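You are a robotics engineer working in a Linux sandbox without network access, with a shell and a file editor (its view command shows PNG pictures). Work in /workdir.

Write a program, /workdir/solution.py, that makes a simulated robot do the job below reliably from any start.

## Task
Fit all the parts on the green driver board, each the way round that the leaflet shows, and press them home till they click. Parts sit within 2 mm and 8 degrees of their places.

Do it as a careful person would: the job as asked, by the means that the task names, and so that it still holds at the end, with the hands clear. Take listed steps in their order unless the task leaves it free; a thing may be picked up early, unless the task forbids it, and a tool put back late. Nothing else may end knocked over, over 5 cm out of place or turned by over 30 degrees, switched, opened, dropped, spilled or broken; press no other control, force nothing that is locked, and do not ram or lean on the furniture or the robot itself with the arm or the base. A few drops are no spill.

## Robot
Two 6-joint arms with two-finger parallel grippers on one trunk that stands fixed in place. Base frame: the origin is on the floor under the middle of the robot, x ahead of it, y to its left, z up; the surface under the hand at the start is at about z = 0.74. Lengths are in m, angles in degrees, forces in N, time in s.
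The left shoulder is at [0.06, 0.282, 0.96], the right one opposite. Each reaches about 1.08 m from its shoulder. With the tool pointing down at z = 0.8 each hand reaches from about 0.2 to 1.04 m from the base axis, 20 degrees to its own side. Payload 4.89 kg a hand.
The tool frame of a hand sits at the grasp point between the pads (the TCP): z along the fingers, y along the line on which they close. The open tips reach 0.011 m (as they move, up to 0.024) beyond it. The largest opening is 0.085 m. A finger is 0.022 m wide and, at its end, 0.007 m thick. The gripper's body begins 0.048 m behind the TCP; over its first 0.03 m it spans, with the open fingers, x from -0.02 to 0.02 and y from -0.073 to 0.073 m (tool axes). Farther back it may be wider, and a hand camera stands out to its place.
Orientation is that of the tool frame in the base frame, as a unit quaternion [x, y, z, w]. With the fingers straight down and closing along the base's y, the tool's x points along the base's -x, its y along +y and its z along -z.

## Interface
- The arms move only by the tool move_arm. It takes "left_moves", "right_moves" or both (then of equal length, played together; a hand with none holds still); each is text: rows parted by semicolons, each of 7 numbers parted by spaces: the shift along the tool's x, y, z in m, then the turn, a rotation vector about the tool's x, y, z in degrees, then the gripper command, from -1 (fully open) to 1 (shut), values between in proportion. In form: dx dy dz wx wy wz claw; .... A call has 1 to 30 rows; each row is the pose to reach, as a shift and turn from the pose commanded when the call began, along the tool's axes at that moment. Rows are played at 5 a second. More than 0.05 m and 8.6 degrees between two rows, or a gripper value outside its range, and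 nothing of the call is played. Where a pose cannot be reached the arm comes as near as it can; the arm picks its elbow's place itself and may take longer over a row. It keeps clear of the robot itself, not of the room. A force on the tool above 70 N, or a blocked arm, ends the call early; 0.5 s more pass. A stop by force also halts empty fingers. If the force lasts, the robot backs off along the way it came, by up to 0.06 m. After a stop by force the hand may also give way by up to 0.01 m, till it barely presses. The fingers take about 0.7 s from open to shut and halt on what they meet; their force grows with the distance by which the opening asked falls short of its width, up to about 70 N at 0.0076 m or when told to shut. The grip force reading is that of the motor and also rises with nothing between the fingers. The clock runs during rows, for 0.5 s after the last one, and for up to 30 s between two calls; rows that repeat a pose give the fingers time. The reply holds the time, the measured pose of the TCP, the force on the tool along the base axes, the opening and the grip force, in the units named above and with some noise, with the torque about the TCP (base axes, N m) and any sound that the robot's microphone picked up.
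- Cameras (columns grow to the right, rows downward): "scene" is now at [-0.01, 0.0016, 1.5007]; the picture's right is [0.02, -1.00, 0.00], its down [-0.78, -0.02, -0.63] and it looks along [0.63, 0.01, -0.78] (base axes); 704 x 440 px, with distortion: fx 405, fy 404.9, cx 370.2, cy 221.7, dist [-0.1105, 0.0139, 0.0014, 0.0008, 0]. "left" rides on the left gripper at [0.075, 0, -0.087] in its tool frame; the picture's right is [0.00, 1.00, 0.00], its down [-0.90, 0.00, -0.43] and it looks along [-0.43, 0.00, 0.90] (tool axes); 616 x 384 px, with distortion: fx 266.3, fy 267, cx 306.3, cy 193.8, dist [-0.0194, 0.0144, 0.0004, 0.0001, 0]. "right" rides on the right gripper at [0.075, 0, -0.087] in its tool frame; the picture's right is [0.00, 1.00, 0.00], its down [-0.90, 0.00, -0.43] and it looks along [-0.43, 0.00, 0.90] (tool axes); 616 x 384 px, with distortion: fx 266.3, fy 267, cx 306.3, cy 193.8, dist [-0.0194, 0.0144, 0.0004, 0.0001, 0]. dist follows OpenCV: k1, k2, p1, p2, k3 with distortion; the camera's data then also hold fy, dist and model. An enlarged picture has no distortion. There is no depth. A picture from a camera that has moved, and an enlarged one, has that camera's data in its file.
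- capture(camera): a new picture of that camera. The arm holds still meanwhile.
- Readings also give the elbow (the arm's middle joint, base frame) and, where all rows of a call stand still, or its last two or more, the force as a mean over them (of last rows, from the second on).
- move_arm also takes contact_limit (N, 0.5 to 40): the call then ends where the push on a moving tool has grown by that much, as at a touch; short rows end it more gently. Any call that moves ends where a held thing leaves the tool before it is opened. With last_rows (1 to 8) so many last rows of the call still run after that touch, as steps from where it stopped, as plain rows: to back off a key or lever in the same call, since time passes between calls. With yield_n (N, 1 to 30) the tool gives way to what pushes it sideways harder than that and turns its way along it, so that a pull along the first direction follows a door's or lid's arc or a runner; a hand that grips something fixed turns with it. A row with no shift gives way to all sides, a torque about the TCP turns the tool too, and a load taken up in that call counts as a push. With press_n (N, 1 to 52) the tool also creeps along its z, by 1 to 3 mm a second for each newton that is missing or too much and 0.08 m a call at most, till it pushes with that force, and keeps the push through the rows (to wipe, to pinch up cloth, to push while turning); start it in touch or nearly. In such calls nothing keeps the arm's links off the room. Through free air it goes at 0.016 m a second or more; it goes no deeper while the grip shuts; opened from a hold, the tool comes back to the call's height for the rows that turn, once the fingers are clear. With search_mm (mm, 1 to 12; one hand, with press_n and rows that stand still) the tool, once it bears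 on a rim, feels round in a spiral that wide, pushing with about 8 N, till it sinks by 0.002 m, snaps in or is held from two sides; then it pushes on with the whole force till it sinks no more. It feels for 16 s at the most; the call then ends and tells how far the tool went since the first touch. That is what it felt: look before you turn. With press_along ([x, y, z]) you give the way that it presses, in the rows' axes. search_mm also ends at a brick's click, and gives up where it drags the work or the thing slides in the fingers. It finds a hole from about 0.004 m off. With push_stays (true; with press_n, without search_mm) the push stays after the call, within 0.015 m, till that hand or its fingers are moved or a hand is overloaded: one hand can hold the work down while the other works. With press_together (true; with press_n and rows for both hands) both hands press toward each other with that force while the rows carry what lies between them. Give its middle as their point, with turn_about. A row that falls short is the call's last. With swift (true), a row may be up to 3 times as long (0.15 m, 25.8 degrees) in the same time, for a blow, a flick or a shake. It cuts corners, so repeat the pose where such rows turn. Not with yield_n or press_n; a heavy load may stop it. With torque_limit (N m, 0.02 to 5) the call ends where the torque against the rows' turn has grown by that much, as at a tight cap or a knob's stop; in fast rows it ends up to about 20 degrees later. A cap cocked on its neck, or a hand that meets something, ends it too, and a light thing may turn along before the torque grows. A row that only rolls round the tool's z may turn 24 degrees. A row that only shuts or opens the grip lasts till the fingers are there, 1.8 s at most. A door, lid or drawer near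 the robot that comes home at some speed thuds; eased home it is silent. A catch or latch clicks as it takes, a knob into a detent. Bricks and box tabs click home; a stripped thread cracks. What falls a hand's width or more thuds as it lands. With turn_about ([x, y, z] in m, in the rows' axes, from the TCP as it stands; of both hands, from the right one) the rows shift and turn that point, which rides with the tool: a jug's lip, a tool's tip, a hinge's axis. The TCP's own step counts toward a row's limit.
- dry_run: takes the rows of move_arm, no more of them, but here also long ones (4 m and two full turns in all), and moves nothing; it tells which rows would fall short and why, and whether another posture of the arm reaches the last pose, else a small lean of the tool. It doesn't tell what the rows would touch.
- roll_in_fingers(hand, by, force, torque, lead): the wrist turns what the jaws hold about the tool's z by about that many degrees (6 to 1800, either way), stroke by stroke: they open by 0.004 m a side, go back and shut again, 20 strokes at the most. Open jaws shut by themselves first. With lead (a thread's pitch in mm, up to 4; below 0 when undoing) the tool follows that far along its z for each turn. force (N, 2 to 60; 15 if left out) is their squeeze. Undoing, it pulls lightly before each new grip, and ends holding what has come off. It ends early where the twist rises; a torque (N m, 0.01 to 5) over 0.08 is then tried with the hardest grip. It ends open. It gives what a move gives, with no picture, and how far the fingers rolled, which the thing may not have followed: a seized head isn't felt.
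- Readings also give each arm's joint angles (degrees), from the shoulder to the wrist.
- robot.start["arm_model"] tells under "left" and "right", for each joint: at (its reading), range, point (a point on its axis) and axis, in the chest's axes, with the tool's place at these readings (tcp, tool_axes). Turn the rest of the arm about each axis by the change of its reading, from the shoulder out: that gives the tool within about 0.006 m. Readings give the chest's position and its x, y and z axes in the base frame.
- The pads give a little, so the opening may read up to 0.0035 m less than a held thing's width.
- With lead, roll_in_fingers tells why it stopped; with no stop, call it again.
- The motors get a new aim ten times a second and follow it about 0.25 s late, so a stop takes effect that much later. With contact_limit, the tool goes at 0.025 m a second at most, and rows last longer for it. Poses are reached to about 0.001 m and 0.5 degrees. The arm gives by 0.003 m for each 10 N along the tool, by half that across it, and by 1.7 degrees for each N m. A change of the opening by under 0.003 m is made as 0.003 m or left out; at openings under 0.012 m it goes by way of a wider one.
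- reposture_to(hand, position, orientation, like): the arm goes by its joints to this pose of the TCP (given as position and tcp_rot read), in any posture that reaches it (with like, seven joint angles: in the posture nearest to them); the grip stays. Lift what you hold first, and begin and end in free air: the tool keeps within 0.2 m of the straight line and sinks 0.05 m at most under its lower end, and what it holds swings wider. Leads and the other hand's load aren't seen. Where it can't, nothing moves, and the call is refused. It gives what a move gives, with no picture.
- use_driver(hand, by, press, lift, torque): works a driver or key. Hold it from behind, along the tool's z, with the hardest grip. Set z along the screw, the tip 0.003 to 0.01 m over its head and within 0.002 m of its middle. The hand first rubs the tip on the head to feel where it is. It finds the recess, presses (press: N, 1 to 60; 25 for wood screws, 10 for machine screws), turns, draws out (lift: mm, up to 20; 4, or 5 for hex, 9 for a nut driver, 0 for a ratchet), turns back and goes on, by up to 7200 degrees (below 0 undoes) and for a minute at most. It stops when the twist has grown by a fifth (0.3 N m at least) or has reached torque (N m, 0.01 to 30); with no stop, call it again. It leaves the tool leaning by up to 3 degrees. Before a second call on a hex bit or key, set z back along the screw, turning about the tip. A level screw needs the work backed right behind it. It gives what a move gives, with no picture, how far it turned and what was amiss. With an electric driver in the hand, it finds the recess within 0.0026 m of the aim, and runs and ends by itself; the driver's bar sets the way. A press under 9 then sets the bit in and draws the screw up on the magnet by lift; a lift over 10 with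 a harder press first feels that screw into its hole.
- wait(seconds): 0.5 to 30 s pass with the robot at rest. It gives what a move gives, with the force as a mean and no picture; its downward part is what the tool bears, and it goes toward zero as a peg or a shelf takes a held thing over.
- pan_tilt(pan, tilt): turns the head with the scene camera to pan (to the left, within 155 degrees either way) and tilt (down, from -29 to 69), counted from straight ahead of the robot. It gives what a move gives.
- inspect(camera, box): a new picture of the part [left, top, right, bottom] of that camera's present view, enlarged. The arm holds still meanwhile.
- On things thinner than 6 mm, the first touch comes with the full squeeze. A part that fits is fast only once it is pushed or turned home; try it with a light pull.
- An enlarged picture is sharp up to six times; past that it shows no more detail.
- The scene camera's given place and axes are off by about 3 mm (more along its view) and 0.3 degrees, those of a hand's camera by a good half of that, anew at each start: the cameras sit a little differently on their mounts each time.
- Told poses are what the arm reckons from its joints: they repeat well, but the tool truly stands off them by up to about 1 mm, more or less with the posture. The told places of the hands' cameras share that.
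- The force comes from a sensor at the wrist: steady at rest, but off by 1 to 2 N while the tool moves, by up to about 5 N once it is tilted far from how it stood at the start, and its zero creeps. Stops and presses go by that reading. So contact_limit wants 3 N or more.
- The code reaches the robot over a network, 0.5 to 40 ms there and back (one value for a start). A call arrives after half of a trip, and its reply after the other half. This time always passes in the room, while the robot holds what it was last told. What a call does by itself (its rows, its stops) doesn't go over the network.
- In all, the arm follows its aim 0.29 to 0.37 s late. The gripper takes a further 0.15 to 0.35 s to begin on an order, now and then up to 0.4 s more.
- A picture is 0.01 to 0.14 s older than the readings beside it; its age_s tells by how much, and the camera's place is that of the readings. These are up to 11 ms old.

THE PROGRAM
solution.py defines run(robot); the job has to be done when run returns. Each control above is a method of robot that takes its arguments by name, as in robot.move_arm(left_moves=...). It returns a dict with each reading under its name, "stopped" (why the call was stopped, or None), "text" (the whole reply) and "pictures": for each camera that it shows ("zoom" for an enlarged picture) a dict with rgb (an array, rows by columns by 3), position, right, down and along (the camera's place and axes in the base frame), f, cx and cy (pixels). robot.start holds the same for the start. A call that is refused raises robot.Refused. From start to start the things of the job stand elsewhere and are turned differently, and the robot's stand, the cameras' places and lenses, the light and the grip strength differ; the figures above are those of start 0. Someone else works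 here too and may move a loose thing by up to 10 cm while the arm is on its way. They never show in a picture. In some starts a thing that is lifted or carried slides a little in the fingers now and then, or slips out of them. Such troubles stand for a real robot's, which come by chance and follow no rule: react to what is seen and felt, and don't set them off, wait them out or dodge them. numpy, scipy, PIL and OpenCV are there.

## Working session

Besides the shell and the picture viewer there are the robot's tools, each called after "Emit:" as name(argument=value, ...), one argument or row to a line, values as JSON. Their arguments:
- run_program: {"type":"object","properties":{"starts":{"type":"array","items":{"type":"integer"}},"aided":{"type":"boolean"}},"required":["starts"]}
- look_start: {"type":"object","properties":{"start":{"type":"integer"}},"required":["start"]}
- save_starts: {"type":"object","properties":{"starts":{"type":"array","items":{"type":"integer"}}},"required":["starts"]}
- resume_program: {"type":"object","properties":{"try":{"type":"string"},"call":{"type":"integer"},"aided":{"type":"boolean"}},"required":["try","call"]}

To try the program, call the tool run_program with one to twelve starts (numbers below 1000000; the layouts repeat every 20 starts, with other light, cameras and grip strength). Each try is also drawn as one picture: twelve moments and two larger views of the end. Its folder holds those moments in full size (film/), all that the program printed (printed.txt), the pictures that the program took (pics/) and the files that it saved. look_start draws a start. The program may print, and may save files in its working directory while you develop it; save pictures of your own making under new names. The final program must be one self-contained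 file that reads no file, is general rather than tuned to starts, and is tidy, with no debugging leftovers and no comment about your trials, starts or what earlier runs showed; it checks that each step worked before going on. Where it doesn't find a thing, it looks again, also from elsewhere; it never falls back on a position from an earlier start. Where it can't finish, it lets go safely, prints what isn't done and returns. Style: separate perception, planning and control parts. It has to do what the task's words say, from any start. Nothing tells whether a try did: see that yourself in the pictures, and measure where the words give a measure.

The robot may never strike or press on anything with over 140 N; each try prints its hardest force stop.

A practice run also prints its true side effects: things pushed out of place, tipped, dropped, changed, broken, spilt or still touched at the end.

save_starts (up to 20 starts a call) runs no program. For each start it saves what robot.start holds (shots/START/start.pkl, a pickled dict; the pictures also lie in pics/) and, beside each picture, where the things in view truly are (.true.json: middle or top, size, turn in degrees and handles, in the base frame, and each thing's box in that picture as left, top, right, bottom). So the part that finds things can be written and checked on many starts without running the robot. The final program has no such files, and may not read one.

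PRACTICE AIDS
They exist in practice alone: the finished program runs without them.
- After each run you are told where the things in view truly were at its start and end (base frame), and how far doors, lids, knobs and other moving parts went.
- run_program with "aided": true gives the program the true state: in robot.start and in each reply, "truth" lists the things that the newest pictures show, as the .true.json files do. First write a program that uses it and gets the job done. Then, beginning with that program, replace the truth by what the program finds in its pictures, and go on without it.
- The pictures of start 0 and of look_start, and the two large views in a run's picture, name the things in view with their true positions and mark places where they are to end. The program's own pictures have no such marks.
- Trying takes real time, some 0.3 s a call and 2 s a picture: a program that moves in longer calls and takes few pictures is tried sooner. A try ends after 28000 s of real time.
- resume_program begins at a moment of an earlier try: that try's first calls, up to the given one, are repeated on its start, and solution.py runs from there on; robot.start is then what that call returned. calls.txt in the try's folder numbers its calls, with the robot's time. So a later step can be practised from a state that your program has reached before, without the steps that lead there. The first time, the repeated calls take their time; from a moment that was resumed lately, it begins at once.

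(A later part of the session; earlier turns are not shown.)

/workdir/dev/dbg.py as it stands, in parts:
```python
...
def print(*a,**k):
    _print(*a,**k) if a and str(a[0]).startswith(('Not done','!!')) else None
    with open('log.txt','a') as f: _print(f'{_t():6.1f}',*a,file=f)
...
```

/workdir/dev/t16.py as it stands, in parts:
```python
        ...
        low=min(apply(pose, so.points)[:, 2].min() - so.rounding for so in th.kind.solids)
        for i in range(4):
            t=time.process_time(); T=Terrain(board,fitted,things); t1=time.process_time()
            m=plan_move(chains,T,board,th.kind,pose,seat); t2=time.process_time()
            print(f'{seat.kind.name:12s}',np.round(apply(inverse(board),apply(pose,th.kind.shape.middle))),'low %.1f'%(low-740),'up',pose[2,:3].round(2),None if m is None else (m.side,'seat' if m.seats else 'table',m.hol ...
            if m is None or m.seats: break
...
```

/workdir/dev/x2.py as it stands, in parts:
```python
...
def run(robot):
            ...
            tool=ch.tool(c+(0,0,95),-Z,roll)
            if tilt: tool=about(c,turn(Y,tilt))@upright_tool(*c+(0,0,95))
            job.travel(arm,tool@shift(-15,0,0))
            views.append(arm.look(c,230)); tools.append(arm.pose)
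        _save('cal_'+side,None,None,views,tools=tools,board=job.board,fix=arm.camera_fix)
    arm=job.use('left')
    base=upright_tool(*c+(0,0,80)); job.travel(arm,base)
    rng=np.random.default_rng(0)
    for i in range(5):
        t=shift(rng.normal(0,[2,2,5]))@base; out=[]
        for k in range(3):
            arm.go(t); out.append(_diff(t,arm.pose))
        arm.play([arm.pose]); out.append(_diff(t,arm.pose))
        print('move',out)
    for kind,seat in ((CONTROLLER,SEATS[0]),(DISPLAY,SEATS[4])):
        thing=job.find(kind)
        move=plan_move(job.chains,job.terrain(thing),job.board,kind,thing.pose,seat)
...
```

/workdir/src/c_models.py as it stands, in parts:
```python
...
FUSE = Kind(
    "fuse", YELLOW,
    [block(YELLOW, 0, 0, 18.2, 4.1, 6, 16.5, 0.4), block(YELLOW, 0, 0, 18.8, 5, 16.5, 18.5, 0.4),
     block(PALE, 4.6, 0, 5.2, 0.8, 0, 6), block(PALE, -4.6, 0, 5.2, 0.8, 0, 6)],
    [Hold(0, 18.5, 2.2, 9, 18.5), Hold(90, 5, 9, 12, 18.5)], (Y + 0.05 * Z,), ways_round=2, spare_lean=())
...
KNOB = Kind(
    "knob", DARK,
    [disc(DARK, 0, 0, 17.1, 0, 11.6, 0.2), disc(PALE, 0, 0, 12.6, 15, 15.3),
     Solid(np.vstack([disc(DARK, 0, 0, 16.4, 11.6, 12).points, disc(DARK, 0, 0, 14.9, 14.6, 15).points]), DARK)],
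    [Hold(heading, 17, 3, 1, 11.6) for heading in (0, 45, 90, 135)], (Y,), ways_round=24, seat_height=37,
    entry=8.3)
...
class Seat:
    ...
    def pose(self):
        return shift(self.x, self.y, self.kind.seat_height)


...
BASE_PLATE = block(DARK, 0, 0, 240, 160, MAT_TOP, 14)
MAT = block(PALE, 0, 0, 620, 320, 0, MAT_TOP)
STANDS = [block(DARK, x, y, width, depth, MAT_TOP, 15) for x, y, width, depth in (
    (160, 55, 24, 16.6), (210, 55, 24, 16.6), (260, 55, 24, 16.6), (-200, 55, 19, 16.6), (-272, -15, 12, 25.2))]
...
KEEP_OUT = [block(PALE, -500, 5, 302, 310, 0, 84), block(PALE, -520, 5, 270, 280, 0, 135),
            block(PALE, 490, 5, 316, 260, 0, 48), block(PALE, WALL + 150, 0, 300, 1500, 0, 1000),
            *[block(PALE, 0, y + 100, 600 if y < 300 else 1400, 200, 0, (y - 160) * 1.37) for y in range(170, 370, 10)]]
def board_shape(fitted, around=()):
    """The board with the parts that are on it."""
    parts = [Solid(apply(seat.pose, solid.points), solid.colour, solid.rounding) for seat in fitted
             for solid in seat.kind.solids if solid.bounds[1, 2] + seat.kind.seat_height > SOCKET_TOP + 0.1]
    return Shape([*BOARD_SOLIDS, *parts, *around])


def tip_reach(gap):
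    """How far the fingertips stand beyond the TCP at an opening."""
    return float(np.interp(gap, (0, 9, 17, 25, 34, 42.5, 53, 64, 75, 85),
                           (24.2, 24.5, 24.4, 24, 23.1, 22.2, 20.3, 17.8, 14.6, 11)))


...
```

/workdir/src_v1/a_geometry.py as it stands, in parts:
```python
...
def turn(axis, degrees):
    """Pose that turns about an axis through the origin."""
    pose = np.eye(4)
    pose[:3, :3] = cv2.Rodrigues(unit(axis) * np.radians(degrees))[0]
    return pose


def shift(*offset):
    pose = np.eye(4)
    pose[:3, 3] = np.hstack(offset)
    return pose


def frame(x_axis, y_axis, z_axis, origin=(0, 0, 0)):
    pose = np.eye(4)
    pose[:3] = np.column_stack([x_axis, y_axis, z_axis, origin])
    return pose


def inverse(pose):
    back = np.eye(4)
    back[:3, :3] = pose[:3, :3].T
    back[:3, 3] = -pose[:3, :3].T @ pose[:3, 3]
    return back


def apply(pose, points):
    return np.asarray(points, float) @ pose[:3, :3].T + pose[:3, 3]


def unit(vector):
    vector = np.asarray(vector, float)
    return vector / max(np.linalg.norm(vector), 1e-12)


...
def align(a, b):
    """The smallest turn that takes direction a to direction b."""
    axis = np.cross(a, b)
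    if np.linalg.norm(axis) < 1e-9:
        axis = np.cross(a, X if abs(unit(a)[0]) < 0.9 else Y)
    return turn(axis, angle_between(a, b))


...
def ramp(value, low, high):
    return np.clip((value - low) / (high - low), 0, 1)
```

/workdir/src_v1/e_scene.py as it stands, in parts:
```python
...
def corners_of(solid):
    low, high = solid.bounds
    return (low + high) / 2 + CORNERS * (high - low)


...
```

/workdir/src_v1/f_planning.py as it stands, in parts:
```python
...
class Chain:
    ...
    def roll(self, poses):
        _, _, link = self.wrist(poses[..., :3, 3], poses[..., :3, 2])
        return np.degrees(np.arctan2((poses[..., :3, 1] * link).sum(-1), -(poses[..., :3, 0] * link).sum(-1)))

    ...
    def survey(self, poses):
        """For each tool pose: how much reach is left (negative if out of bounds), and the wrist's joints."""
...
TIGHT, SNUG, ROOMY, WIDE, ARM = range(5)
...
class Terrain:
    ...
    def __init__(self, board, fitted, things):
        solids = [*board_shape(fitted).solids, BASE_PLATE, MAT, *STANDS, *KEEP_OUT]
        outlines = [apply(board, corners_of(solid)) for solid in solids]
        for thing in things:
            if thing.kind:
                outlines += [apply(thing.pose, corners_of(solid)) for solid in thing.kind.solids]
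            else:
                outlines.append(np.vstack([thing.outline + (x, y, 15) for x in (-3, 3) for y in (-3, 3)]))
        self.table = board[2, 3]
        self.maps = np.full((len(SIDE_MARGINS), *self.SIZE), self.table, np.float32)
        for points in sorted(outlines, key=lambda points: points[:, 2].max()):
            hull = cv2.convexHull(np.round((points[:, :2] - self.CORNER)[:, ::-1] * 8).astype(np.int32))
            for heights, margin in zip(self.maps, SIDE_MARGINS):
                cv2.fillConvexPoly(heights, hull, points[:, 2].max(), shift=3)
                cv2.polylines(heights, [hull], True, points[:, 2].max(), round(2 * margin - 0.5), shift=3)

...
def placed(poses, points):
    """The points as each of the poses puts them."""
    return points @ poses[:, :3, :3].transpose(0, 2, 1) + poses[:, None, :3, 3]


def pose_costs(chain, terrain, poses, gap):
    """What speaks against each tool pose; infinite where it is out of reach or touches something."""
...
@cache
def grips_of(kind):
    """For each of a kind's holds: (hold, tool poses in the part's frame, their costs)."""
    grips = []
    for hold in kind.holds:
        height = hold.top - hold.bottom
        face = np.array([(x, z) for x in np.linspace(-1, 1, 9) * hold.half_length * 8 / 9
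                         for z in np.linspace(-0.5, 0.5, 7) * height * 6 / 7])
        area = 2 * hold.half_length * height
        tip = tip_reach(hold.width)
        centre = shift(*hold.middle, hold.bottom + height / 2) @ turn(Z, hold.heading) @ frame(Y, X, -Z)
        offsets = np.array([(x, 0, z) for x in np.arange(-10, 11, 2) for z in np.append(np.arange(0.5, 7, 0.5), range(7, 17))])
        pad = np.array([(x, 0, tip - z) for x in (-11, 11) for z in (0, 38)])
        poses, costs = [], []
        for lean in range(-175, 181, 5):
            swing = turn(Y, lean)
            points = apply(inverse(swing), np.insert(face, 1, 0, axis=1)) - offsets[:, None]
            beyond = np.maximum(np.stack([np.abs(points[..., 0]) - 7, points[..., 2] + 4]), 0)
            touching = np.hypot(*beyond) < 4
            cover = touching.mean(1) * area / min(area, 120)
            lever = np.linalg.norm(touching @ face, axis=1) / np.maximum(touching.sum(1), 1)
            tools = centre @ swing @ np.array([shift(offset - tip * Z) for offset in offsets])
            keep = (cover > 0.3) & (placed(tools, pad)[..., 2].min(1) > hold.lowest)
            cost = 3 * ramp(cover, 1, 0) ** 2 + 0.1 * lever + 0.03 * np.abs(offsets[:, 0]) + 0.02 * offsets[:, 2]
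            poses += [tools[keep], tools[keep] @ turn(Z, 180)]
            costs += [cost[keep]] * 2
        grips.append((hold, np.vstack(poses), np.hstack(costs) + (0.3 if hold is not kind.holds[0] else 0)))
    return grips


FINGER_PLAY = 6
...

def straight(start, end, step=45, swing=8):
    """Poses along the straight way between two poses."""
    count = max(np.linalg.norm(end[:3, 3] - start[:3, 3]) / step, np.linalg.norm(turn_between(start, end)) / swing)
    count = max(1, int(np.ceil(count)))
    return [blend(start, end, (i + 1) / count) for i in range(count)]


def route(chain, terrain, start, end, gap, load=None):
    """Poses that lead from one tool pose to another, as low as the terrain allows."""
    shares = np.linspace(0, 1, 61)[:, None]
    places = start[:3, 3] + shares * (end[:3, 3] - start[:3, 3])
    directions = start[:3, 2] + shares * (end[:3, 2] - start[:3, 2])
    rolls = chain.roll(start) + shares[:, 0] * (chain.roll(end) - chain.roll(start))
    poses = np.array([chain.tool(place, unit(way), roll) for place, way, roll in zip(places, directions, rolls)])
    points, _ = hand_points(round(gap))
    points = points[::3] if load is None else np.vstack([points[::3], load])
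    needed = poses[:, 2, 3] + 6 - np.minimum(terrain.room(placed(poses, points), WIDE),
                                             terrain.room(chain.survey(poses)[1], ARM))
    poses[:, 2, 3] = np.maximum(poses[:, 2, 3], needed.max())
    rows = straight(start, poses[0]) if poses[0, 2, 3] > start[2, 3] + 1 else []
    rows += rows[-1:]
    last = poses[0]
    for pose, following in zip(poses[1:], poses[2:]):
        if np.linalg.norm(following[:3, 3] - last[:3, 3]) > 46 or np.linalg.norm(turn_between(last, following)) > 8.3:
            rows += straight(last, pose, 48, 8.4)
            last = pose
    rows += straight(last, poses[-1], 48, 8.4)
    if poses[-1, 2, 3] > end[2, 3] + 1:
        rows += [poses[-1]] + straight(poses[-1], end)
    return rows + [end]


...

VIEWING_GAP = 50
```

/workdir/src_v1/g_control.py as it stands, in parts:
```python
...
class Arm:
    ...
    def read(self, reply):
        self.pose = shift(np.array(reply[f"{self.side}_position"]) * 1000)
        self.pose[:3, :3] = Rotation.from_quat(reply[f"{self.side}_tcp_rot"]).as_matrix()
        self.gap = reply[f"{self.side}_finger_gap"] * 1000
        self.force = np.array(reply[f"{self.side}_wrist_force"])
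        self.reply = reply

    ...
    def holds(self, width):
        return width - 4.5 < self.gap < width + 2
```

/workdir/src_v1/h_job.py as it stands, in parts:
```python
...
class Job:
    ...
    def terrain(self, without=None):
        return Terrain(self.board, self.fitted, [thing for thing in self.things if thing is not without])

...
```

```bash
cd /workdir; python - <<'E'
p='src/f_planning.py'; s=open(p).read()
s=s.replace('''        solids = [*board_shape(fitted).solids, BASE_PLATE, MAT, *STANDS, *KEEP_OUT]
        outlines = [apply(board, corners_of(solid)) for solid in solids]
''','''        outlines = [apply(board, solid.corners) for solid in board_shape(fitted, [BASE_PLATE, MAT, *STANDS, *KEEP_OUT]).solids]
''').replace("apply(thing.pose, corners_of(solid))","apply(thing.pose, solid.corners)")
a=s.index('@cache\ndef grips_of'); b=s.index('def straight(')
new='''FINGER_PLAY = 6   # how much wider than a part the fingers open for it
PROUD = 2         # the fingers need room at a seat only till the part is this near home
LEAST_BITE = 2.4


def overlap(a, b, axes):
    """For each set of points in a, how far it has to move along any of the axes to be clear of the points b."""
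    a, b = a @ axes.T, b @ axes.T
    return np.minimum(a.max(1) - b.min(0), b.max(0) - a.min(1)).min(1)


@dataclass
class Grips:
    """Tool poses, in a part's frame, that close on it at one width, with their costs."""
    width: float
    poses: np.ndarray
    costs: np.ndarray
    exact: bool = True  # the pads meet flat faces, so that the part keeps its pose in them


@cache
def grips_of(kind):
    """All grips on a kind's holds."""
    grips = []
    pad = np.array([(x, 0, z) for x in (-11, 11) for z in (-38, 0)])
    offsets = np.array([(x, 0, z) for x in range(-10, 11, 2) for z in np.append(np.arange(0.5, 7, 0.5), range(7, 17))])
    for hold in kind.holds:
        height = hold.top - hold.bottom
        face = np.array([(x * hold.half_length, 0, z * height / 2) for x in np.linspace(-1, 1, 9) for z in np.linspace(-1, 1, 7)])
        area = 2 * hold.half_length * height
        tip = tip_reach(hold.width)
        centre = shift(*hold.middle, hold.bottom + height / 2) @ turn(Z, hold.heading) @ frame(Y, X, -Z)
        poses, costs = [], []
        for lean in range(-175, 181, 5):
            swing = turn(Y, lean)
            points = apply(inverse(swing), 0.87 * face) - offsets[:, None]
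            touching = np.hypot(np.maximum(np.abs(points[..., 0]) - 7, 0), np.maximum(points[..., 2] + 4, 0)) < 4
            cover = touching.mean(1) * area / min(area, 120)
            lever = np.linalg.norm(touching @ face, axis=1) / np.maximum(touching.sum(1), 1)
            bite = overlap(apply(swing, pad + offsets[:, None]), face, np.array([X, Z, swing[:3, 0], swing[:3, 2]]))
            tools = centre @ swing @ np.array([shift(offset - tip * Z) for offset in offsets])
            keep = (cover > 0.25) & (bite > LEAST_BITE) & (placed(tools, pad + tip * Z)[..., 2].min(1) > hold.lowest)
            cost = 3 * ramp(cover, 1, 0) ** 2 + 2 * ramp(bite, 6, 2) ** 2 + 0.09 * lever
            cost += 0.03 * np.abs(offsets[:, 0]) + 0.02 * offsets[:, 2] + 0.3 * (hold is not kind.holds[0])
            poses += [tools[keep], tools[keep] @ turn(Z, 180)]
            costs += [cost[keep]] * 2
        grips.append(Grips(hold.width, np.vstack(poses), np.hstack(costs)))
    return grips


def pinches_of(kind, pose):
    """Grips from above that close on a lying part at any heading.  They only serve to move it into the open."""
    points = apply(pose, kind.shape.points)
    middle = apply(pose, kind.shape.middle)
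    low, high = points[:, 2].min(), points[:, 2].max()
    pinches = []
    for heading in range(0, 180, 15):
        level = shift(middle[:2], 0) @ turn(Z, heading)
        span = apply(inverse(level), points)[:, 1]
        width = np.ptp(span) + 1
        options = [(2 * ramp(high - tip, 7, 2) ** 2 + ramp(tip - low, 0, high - low) + 0.1 * abs(x) + width / 20,
                    level @ shift(x, (span.min() + span.max()) / 2, tip) @ turn(Z, flip) @ turn(Y, 180 + lean)
                    @ shift(0, 0, 11 * np.sin(np.radians(abs(lean))) * -1 - tip_reach(width)))
                   for tip in np.arange(low + 0.5, high - 3, 1) for x in (-5, 0, 5) for flip in (0, 180) for lean in (0,)]
        if options:
            costs, tools = zip(*options)
            pinches.append(Grips(width, inverse(pose) @ np.array(tools), np.array(costs), exact=False))
    return pinches


@cache
def tip_points(gap):
    """A few points on the fingertips, for a first sifting of grips."""
    tip = tip_reach(gap)
    return np.array([(x, side * (gap / 2 + y), tip - z) for side in (-1, 1) for y in (0, 6.6)
                     for x, z in ((-11, 0), (-4, 0), (4, 0), (11, 0), (-11, 7), (11, 7), (-11, 14), (11, 14))])


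def lean_of(tools):
    return np.degrees(np.arccos(np.clip(-tools[..., 2, 2], -1, 1)))


def tips_clear(terrain, tools, width):
    """Which tool poses are not too flat and have room for the fingertips, open or shut."""
    clear = lean_of(tools) < 66
    for gap in (round(width), round(width) + FINGER_PLAY):
        clear[clear] = terrain.room(placed(tools[clear], tip_points(gap)), TIGHT) > 0
    return clear


@dataclass
class Move:
    """Take a part with one arm and bring it to a target pose."""
    side: str
    width: float
    exact: bool
    grip: np.ndarray
    target: np.ndarray
    cost: float
    seats: bool = False


def best_move(chains, terrain, pose, all_grips, goals, shunned, max_lean=66):
    """The cheapest way to bring a part to one of the goals, or None.  Grips like the shunned moves' cost more.

    Each goal is (cost, target poses); its targets differ only in ways that leave the fingertips
    the same room, so the first of them stands for all in sifting the grips.
    """
    best = None
    for grips in all_grips:
        gap = grips.width + FINGER_PLAY
        takeable = tips_clear(terrain, pose @ grips.poses, grips.width)
        poses, grip_costs = grips.poses[takeable], grips.costs[takeable].copy()
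        for move in shunned:
            grip_costs += 0.5 * (move.width == grips.width) + (np.abs(poses - move.grip)[:, :3, :3].max((1, 2)) < 0.2)
        for goal_cost, targets in goals:
            tools = targets[0] @ poses
            chosen = np.flatnonzero(tips_clear(terrain, tools, grips.width) & (lean_of(tools) <= max_lean))
            costs = goal_cost + grip_costs[chosen] + sum((lean_of(end @ poses[chosen]) / 70) ** 2 for end in (pose, targets[0]))
            _, ways = np.unique(np.round(poses[chosen, :3, :3].reshape(-1, 9), 2), axis=0, return_inverse=True)
            few = [i for way in np.unique(ways) for i in sorted(np.flatnonzero(ways == way), key=costs.__getitem__)[:4]]
            chosen, costs = poses[chosen[few]], costs[few]
            for side, chain in chains.items():
                totals = costs + pose_costs(chain, terrain, pose @ chosen, gap)
                totals += 0.4 * ramp(-chain.outward * pose[1, 3], -100, 300)
                for i in np.argsort(totals)[:16]:
                    if totals[i] >= (best.cost if best else np.inf):
                        break
                    tools = targets @ chosen[i]
                    effort = np.linalg.norm(targets[:, :2, 3] - pose[:2, 3], axis=1) / 1000
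                    effort += np.abs(chain.roll(tools) - chain.roll(pose @ chosen[i])) / 1000
                    ends = totals[i] + effort + pose_costs(chain, terrain, tools, gap)
                    if ends.min() < (best.cost if best else np.inf):
                        best = Move(side, grips.width, grips.exact, chosen[i], targets[ends.argmin()], ends.min())
    return best


def free_places(board, terrain):
    """Places on the bare table before the mat with nothing near them."""
    places = apply(board, [(x, y, 0) for y in (-215, -265) for x in range(-280, 281, 70)])
    places = places[places[:, 0] > 370]
    ring = np.array([(r * np.cos(a), r * np.sin(a), 0) for r in (0, 20, 38) for a in np.arange(12) * np.pi / 6])
    return places[terrain.height(places[:, None] + ring, WIDE).max(1) < terrain.table + 1]


def rests(kind, up, places, headings=range(0, 360, 30)):
    """Poses in which a part rests on each of the places with one of its directions up."""
    attitudes = [turn(Z, heading) @ align(up, Z) for heading in headings]
    lowest = kind.shape.lowest(attitudes[0])
    return np.array([shift(place[:2] - apply(attitude, kind.shape.middle)[:2], place[2] - lowest) @ attitude
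                     for place in places for attitude in attitudes])


def side_ups(kind):
    """The directions that can be up while a part lies on a side."""
    ups = [apply(same, unit(side)) for side in kind.sides for same in kind.symmetries[:1 if kind is KNOB else None]]
    return np.unique(np.round(ups, 3), axis=0)


def plan_move(chains, terrain, board, kind, pose, seat, shunned):
    """The next move that brings a part nearer to its seat, or None.

    A part goes straight to its seat if it can; else it is stood up on the table, else laid on a side
    from which it can be stood up, else just moved into the open.
    """
    places = free_places(board, terrain)
    seated = [(0, (board @ shift(PROUD * Z) @ seat.pose @ same)[None]) for same in kind.symmetries[::3 if kind is KNOB else 1]]
    standing = [(lean / 12, rests(kind, apply(turn(Y, tilt), Z), places))
                for lean in kind.spare_lean for tilt in {lean, -lean} if len(places)]

    def advance(start, shun):
        move = best_move(chains, terrain, start, grips_of(kind), seated, shun, 2 if kind.spare_lean else 55)
        if move:
            move.seats = True
        return move or best_move(chains, terrain, start, grips_of(kind), standing, shun)

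    move = advance(pose, shunned)
    if move or not len(places):
        return move
    lying = [(0, rests(kind, up, places)) for up in side_ups(kind)]
    for _ in range(6):
        move = best_move(chains, terrain, pose, grips_of(kind), lying, shunned)
        if move is None:
            break
        if advance(move.target, ()):
            return move
        lying = [(0, poses[np.abs(poses - move.target)[:, :3, :3].max((1, 2)) > 0.1]) for _, poses in lying]
    return best_move(chains, terrain, pose, pinches_of(kind, pose), [(0, rests(kind, pose[2, :3], places))], shunned)


def plan_press(chains, terrain, board, seat, side):
    """An arm, that side's if it can, and the pose of its shut fingertips on a part that is home; or None."""
    crown = board @ seat.pose @ shift(seat.kind.crown)
    tools = np.array([crown @ turn(Z, heading) @ frame(-X, Y, -Z) @ shift(0, 0, -tip_reach(0)) for heading in range(0, 360, 90)])
    options = [(cost + abs(chain.roll(tool)) / 500 + 2 * (name != side), name, tool) for name, chain in chains.items()
               for cost, tool in zip(pose_costs(chain, terrain, shift(0.7 * Z) @ tools, 0), tools)]
    cost, side, tool = min(options, key=lambda option: option[0])
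    return (side, tool) if cost < np.inf else None


'''
s=s[:a]+new+s[b:]
s=s.replace('''    needed = poses[:, 2, 3] + 6 - np.minimum(terrain.room(placed(poses, points), WIDE),
                                             terrain.room(chain.survey(poses)[1], ARM))
''','''    world = placed(poses, points)
    room = np.min([terrain.room(world, WIDE), terrain.room(chain.survey(poses)[1], ARM),
                   world[..., 2].min(1) - terrain.table - PART_HEIGHT], axis=0)
    needed = poses[:, 2, 3] + 6 - room
''')
s=s.replace('''def straight(''','''PART_HEIGHT = 29  # a part that has been put down unseen stands no higher over the table
VIEWING_GAP = 50


def straight(''').replace('''

VIEWING_GAP = 50
''','\n',0)
s=s[:s.rindex('\n\nVIEWING_GAP = 50')]
s=s.replace('''                    level @ shift(x, (span.min() + span.max()) / 2, tip) @ turn(Z, flip) @ turn(Y, 180 + lean)
                    @ shift(0, 0, 11 * np.sin(np.radians(abs(lean))) * -1 - tip_reach(width)))
                   for tip in np.arange(low + 0.5, high - 3, 1) for x in (-5, 0, 5) for flip in (0, 180) for lean in (0,)]''','''                    level @ shift(x, (span.min() + span.max()) / 2, tip + tip_reach(width)) @ turn(Z, flip) @ frame(-X, Y, -Z))
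                   for tip in np.arange(low + 0.6, high - 3) for x in (-5, 0, 5) for flip in (0, 180)]''')
open(p,'w').write(s)
E
tail -25 src/f_planning.py; cd dev; python - <<'E'
s=open('t16.py').read()
s=s.replace("th.kind,pose,seat)","th.kind,pose,seat,())").replace("m.hold.width","round(m.width,1),'' if m.exact else 'PINCH'").replace("for i in range(4):","for i in range(5):")
s=s.replace("round(m.cost,2))","round(m.cost,2),'tipz',apply(m.grip,(0,0,tip_reach(m.width)))[2].round(1))")
s=s.replace("print(f'{seat.kind.name:12s}'","if VERB or m is None or not m.exact or m.cost>2.6 or i>1 or seat.kind in (FUSE,) or (not m.seats and abs(m.target[2,2])<0.9): print(f'{seat.kind.name:12s}'").replace("P={}","import os; VERB=os.environ.get('V'); P={}")
open('t16.py','w').write(s)
E
V=1 python t16.py 1 | sed 's/np.float64//g' | cut -c1-190
```

```text
        if np.linalg.norm(following[:3, 3] - last[:3, 3]) > 46 or np.linalg.norm(turn_between(last, following)) > 8.3:
            rows += straight(last, pose, 48, 8.4)
            last = pose
    rows += straight(last, poses[-1], 48, 8.4)
    if poses[-1, 2, 3] > end[2, 3] + 1:
        rows += [poses[-1]] + straight(poses[-1], end)
    return rows + [end]


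def viewpoints(chains, mounts, terrain, point):
    """An arm and two tool poses, a quarter turn apart, from which its camera has a clear view of a point."""
    options = []
    for side, chain in chains.items():
        for height in (75, 110, 160):
            tools = np.array([shift(point + height * Z) @ turn(Z, heading) @ frame(-X, Y, -Z) @ shift(10, 0, 0)
                              for heading in range(0, 360, 15)])
            cameras = (tools @ mounts[side])[:, :3, 3]
            sight = point + 4 * Z + (cameras - point)[:, None] * np.linspace(0.1, 0.9, 20)[:, None]
            costs = pose_costs(chain, terrain, tools, VIEWING_GAP) + 2 * (terrain.room(sight, ROOMY) < 0)
            rolls = chain.roll(tools)
            costs += np.abs(rolls) / 400 + height / 100 + 0.4 * ramp(-chain.outward * point[1], -100, 300)
            options += [(costs[i] + costs[i - 6], side, tools[i], tools[i - 6]) for i in range(24)
                        if abs(rolls[i] - rolls[i - 6]) < 180]
    cost, side, *tools = min(options, key=lambda option: option[0])
    return (side, tools) if cost < np.inf else None
start 1 [660. 105. 767.]
controller   [  19. -187.    3.] low -3.7 up [-0.1  -0.21 -0.97] ('left', 'table', (23.2), 'PINCH', 'lean', 0, 0, array([-0.1 , -0.21, -0.97]), (1.56), 'tipz', (9.2)) 0.1 0.6
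controller   [  70. -265.    7.] low -3.7 up [-0.1  -0.21 -0.97] ('left', 'table', (21.4), 'PINCH', 'lean', 0, 0, array([-0.1 , -0.21, -0.97]), (1.18), 'tipz', (13.1)) 0.1 0.3
controller   [  70. -265.    7.] low -3.7 up [-0.1  -0.21 -0.97] ('left', 'table', (21.4), 'PINCH', 'lean', 0, 0, array([-0.1 , -0.21, -0.97]), (1.18), 'tipz', (13.1)) 0.0 0.2
controller   [  70. -265.    7.] low -3.7 up [-0.1  -0.21 -0.97] ('left', 'table', (21.4), 'PINCH', 'lean', 0, 0, array([-0.1 , -0.21, -0.97]), (1.18), 'tipz', (13.1)) 0.0 0.2
controller   [  70. -265.    7.] low -3.7 up [-0.1  -0.21 -0.97] ('left', 'table', (21.4), 'PINCH', 'lean', 0, 0, array([-0.1 , -0.21, -0.97]), (1.18), 'tipz', (13.1)) 0.0 0.2
driver       [155. 121.  15.] low 7.4 up [ 0.96  0.03 -0.28] ('right', 'table', 20.6, '', 'lean', 6, 6, array([ 0.96,  0.  , -0.28]), (0.96), 'tipz', (9.0)) 0.0 0.9
driver       [ 210. -215.    7.] low 7.4 up [ 0.96  0.   -0.28] ('right', 'table', 20.6, '', 'lean', 56, 38, array([0.21, 0.  , 0.98]), (3.34), 'tipz', (6.2)) 0.0 0.1
driver       [ 210. -215.   12.] low 7.4 up [0.21 0.   0.98] ('right', 'seat', 8.8, '', 'lean', 12, 0, array([0., 0., 1.]), (0.6), 'tipz', (12.9)) 0.0 0.1
driver       [185.  77.  15.] low 7.2 up [ 0.97  0.01 -0.26] ('right', 'table', 20.6, '', 'lean', 20, 19, array([ 0.96,  0.  , -0.28]), (1.55), 'tipz', (8.9)) 0.0 0.3
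driver       [ 140. -215.    7.] low 7.2 up [ 0.96  0.   -0.28] ('right', 'table', 20.6, '', 'lean', 31, 63, array([0.21, 0.  , 0.98]), (3.84), 'tipz', (9.9)) 0.0 0.1
driver       [ 140. -215.   12.] low 7.2 up [0.21 0.   0.98] ('right', 'seat', 8.8, '', 'lean', 12, 0, array([0., 0., 1.]), (0.65), 'tipz', (12.9)) 0.0 0.1
driver       [271.  -3.  15.] low 7.2 up [ 0.96  0.01 -0.29] ('right', 'table', 20.6, '', 'lean', 62, 33, array([0.21, 0.  , 0.98]), (3.94), 'tipz', (4.9)) 0.0 0.1
driver       [ 140. -215.   12.] low 7.2 up [0.21 0.   0.98] ('right', 'seat', 8.8, '', 'lean', 12, 0, array([0., 0., 1.]), (0.53), 'tipz', (12.9)) 0.0 0.1
display      [ -27. -241.    3.] low -3.0 up [-0.02  0.    1.  ] ('left', 'seat', 27.9, '', 'lean', 1, 0, array([0., 0., 1.]), (0.51), 'tipz', (4.8)) 0.0 0.3
relay        [-126.  115.   14.] low 6.0 up [ 1.  0. -0.] ('left', 'table', 19, '', 'lean', 0, 0, array([1., 0., 0.]), (0.88), 'tipz', (16.2)) 0.0 0.8
relay        [-140. -215.    8.] low 6.0 up [1. 0. 0.] ('left', 'table', 19, '', 'lean', 45, 45, array([0., 0., 1.]), (1.63), 'tipz', (14.1)) 0.0 0.2
relay        [-140. -215.   12.] low 6.0 up [0. 0. 1.] ('left', 'seat', 15.6, '', 'lean', 0, 0, array([0., 0., 1.]), (0.46), 'tipz', (9.3)) 0.0 0.2
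relay        [-223.   73.   13.] low 5.3 up [1.   0.01 0.02] ('left', 'table', (26.1), 'PINCH', 'lean', 0, 0, array([1.  , 0.01, 0.02]), (1.84), 'tipz', (11.8)) 0.0 0.6
relay        [-210. -215.    8.] low 5.3 up [1.   0.01 0.02] ('left', 'table', 19, '', 'lean', 34, 55, array([0., 0., 1.]), (1.57), 'tipz', (15.4)) 0.0 0.2
relay        [-210. -215.   12.] low 5.3 up [0. 0. 1.] ('left', 'seat', 15.6, '', 'lean', 0, 0, array([0., 0., 1.]), (0.44), 'tipz', (9.3)) 0.0 0.2
fuse         [-263.  126.    9.] low 6.5 up [0.02 1.   0.04] None 0.0 0.3
green plug   [ 99. 105.  13.] low 6.4 up [-0.01  1.    0.03] ('left', 'table', 15, '', 'lean', 23, 65, array([0., 0., 1.]), (2.68), 'tipz', (10.4)) 0.0 0.3
green plug   [ 140. -215.   10.] low 6.4 up [0. 0. 1.] ('right', 'seat', 15, '', 'lean', 0, 0, array([0., 0., 1.]), (0.57), 'tipz', (6.4)) 0.0 0.1
green plug   [202.   2.  14.] low 7.9 up [-0.    1.    0.04] ('right', 'table', 15, '', 'lean', 33, 55, array([0., 0., 1.]), (1.67), 'tipz', (10.2)) 0.0 0.3
green plug   [ 140. -215.   10.] low 7.9 up [0. 0. 1.] ('right', 'seat', 15, '', 'lean', 0, 0, array([0., 0., 1.]), (0.59), 'tipz', (6.4)) 0.0 0.1
green plug   [232. 129.  12.] low 5.9 up [0.01 1.   0.04] ('right', 'table', 15, '', 'lean', 53, 35, array([0., 0., 1.]), (2.47), 'tipz', (7.0)) 0.0 0.1
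green plug   [ 280. -215.   10.] low 5.9 up [0. 0. 1.] ('right', 'seat', 15, '', 'lean', 0, 0, array([0., 0., 1.]), (0.53), 'tipz', (6.4)) 0.0 0.1
orange plug  [-190.  131.    9.] low 3.9 up [ 1.   -0.    0.01] ('left', 'table', 12, '', 'lean', 1, 0, array([1., 0., 0.]), (2.3), 'tipz', (20.4)) 0.0 0.4
orange plug  [-140. -215.    5.] low 3.9 up [1. 0. 0.] ('right', 'table', 12, '', 'lean', 50, 40, array([0., 0., 1.]), (2.65), 'tipz', (7.8)) 0.0 0.1
orange plug  [-140. -265.   10.] low 3.9 up [0. 0. 1.] ('left', 'seat', 10, '', 'lean', 0, 0, array([0., 0., 1.]), (0.81), 'tipz', (6.4)) 0.0 0.1
knob         [ 165. -157.   15.] low 7.2 up [0.03 0.02 1.  ] ('right', 'seat', 17, '', 'lean', 2, 0, array([0., 0., 1.]), (0.31), 'tipz', (1.3)) 0.0 0.7
knob         [  79. -169.    7.] low -0.4 up [0.   0.02 1.  ] ('left', 'seat', 17, '', 'lean', 1, 0, array([0., 0., 1.]), (1.41), 'tipz', (1.3)) 0.0 0.2
```

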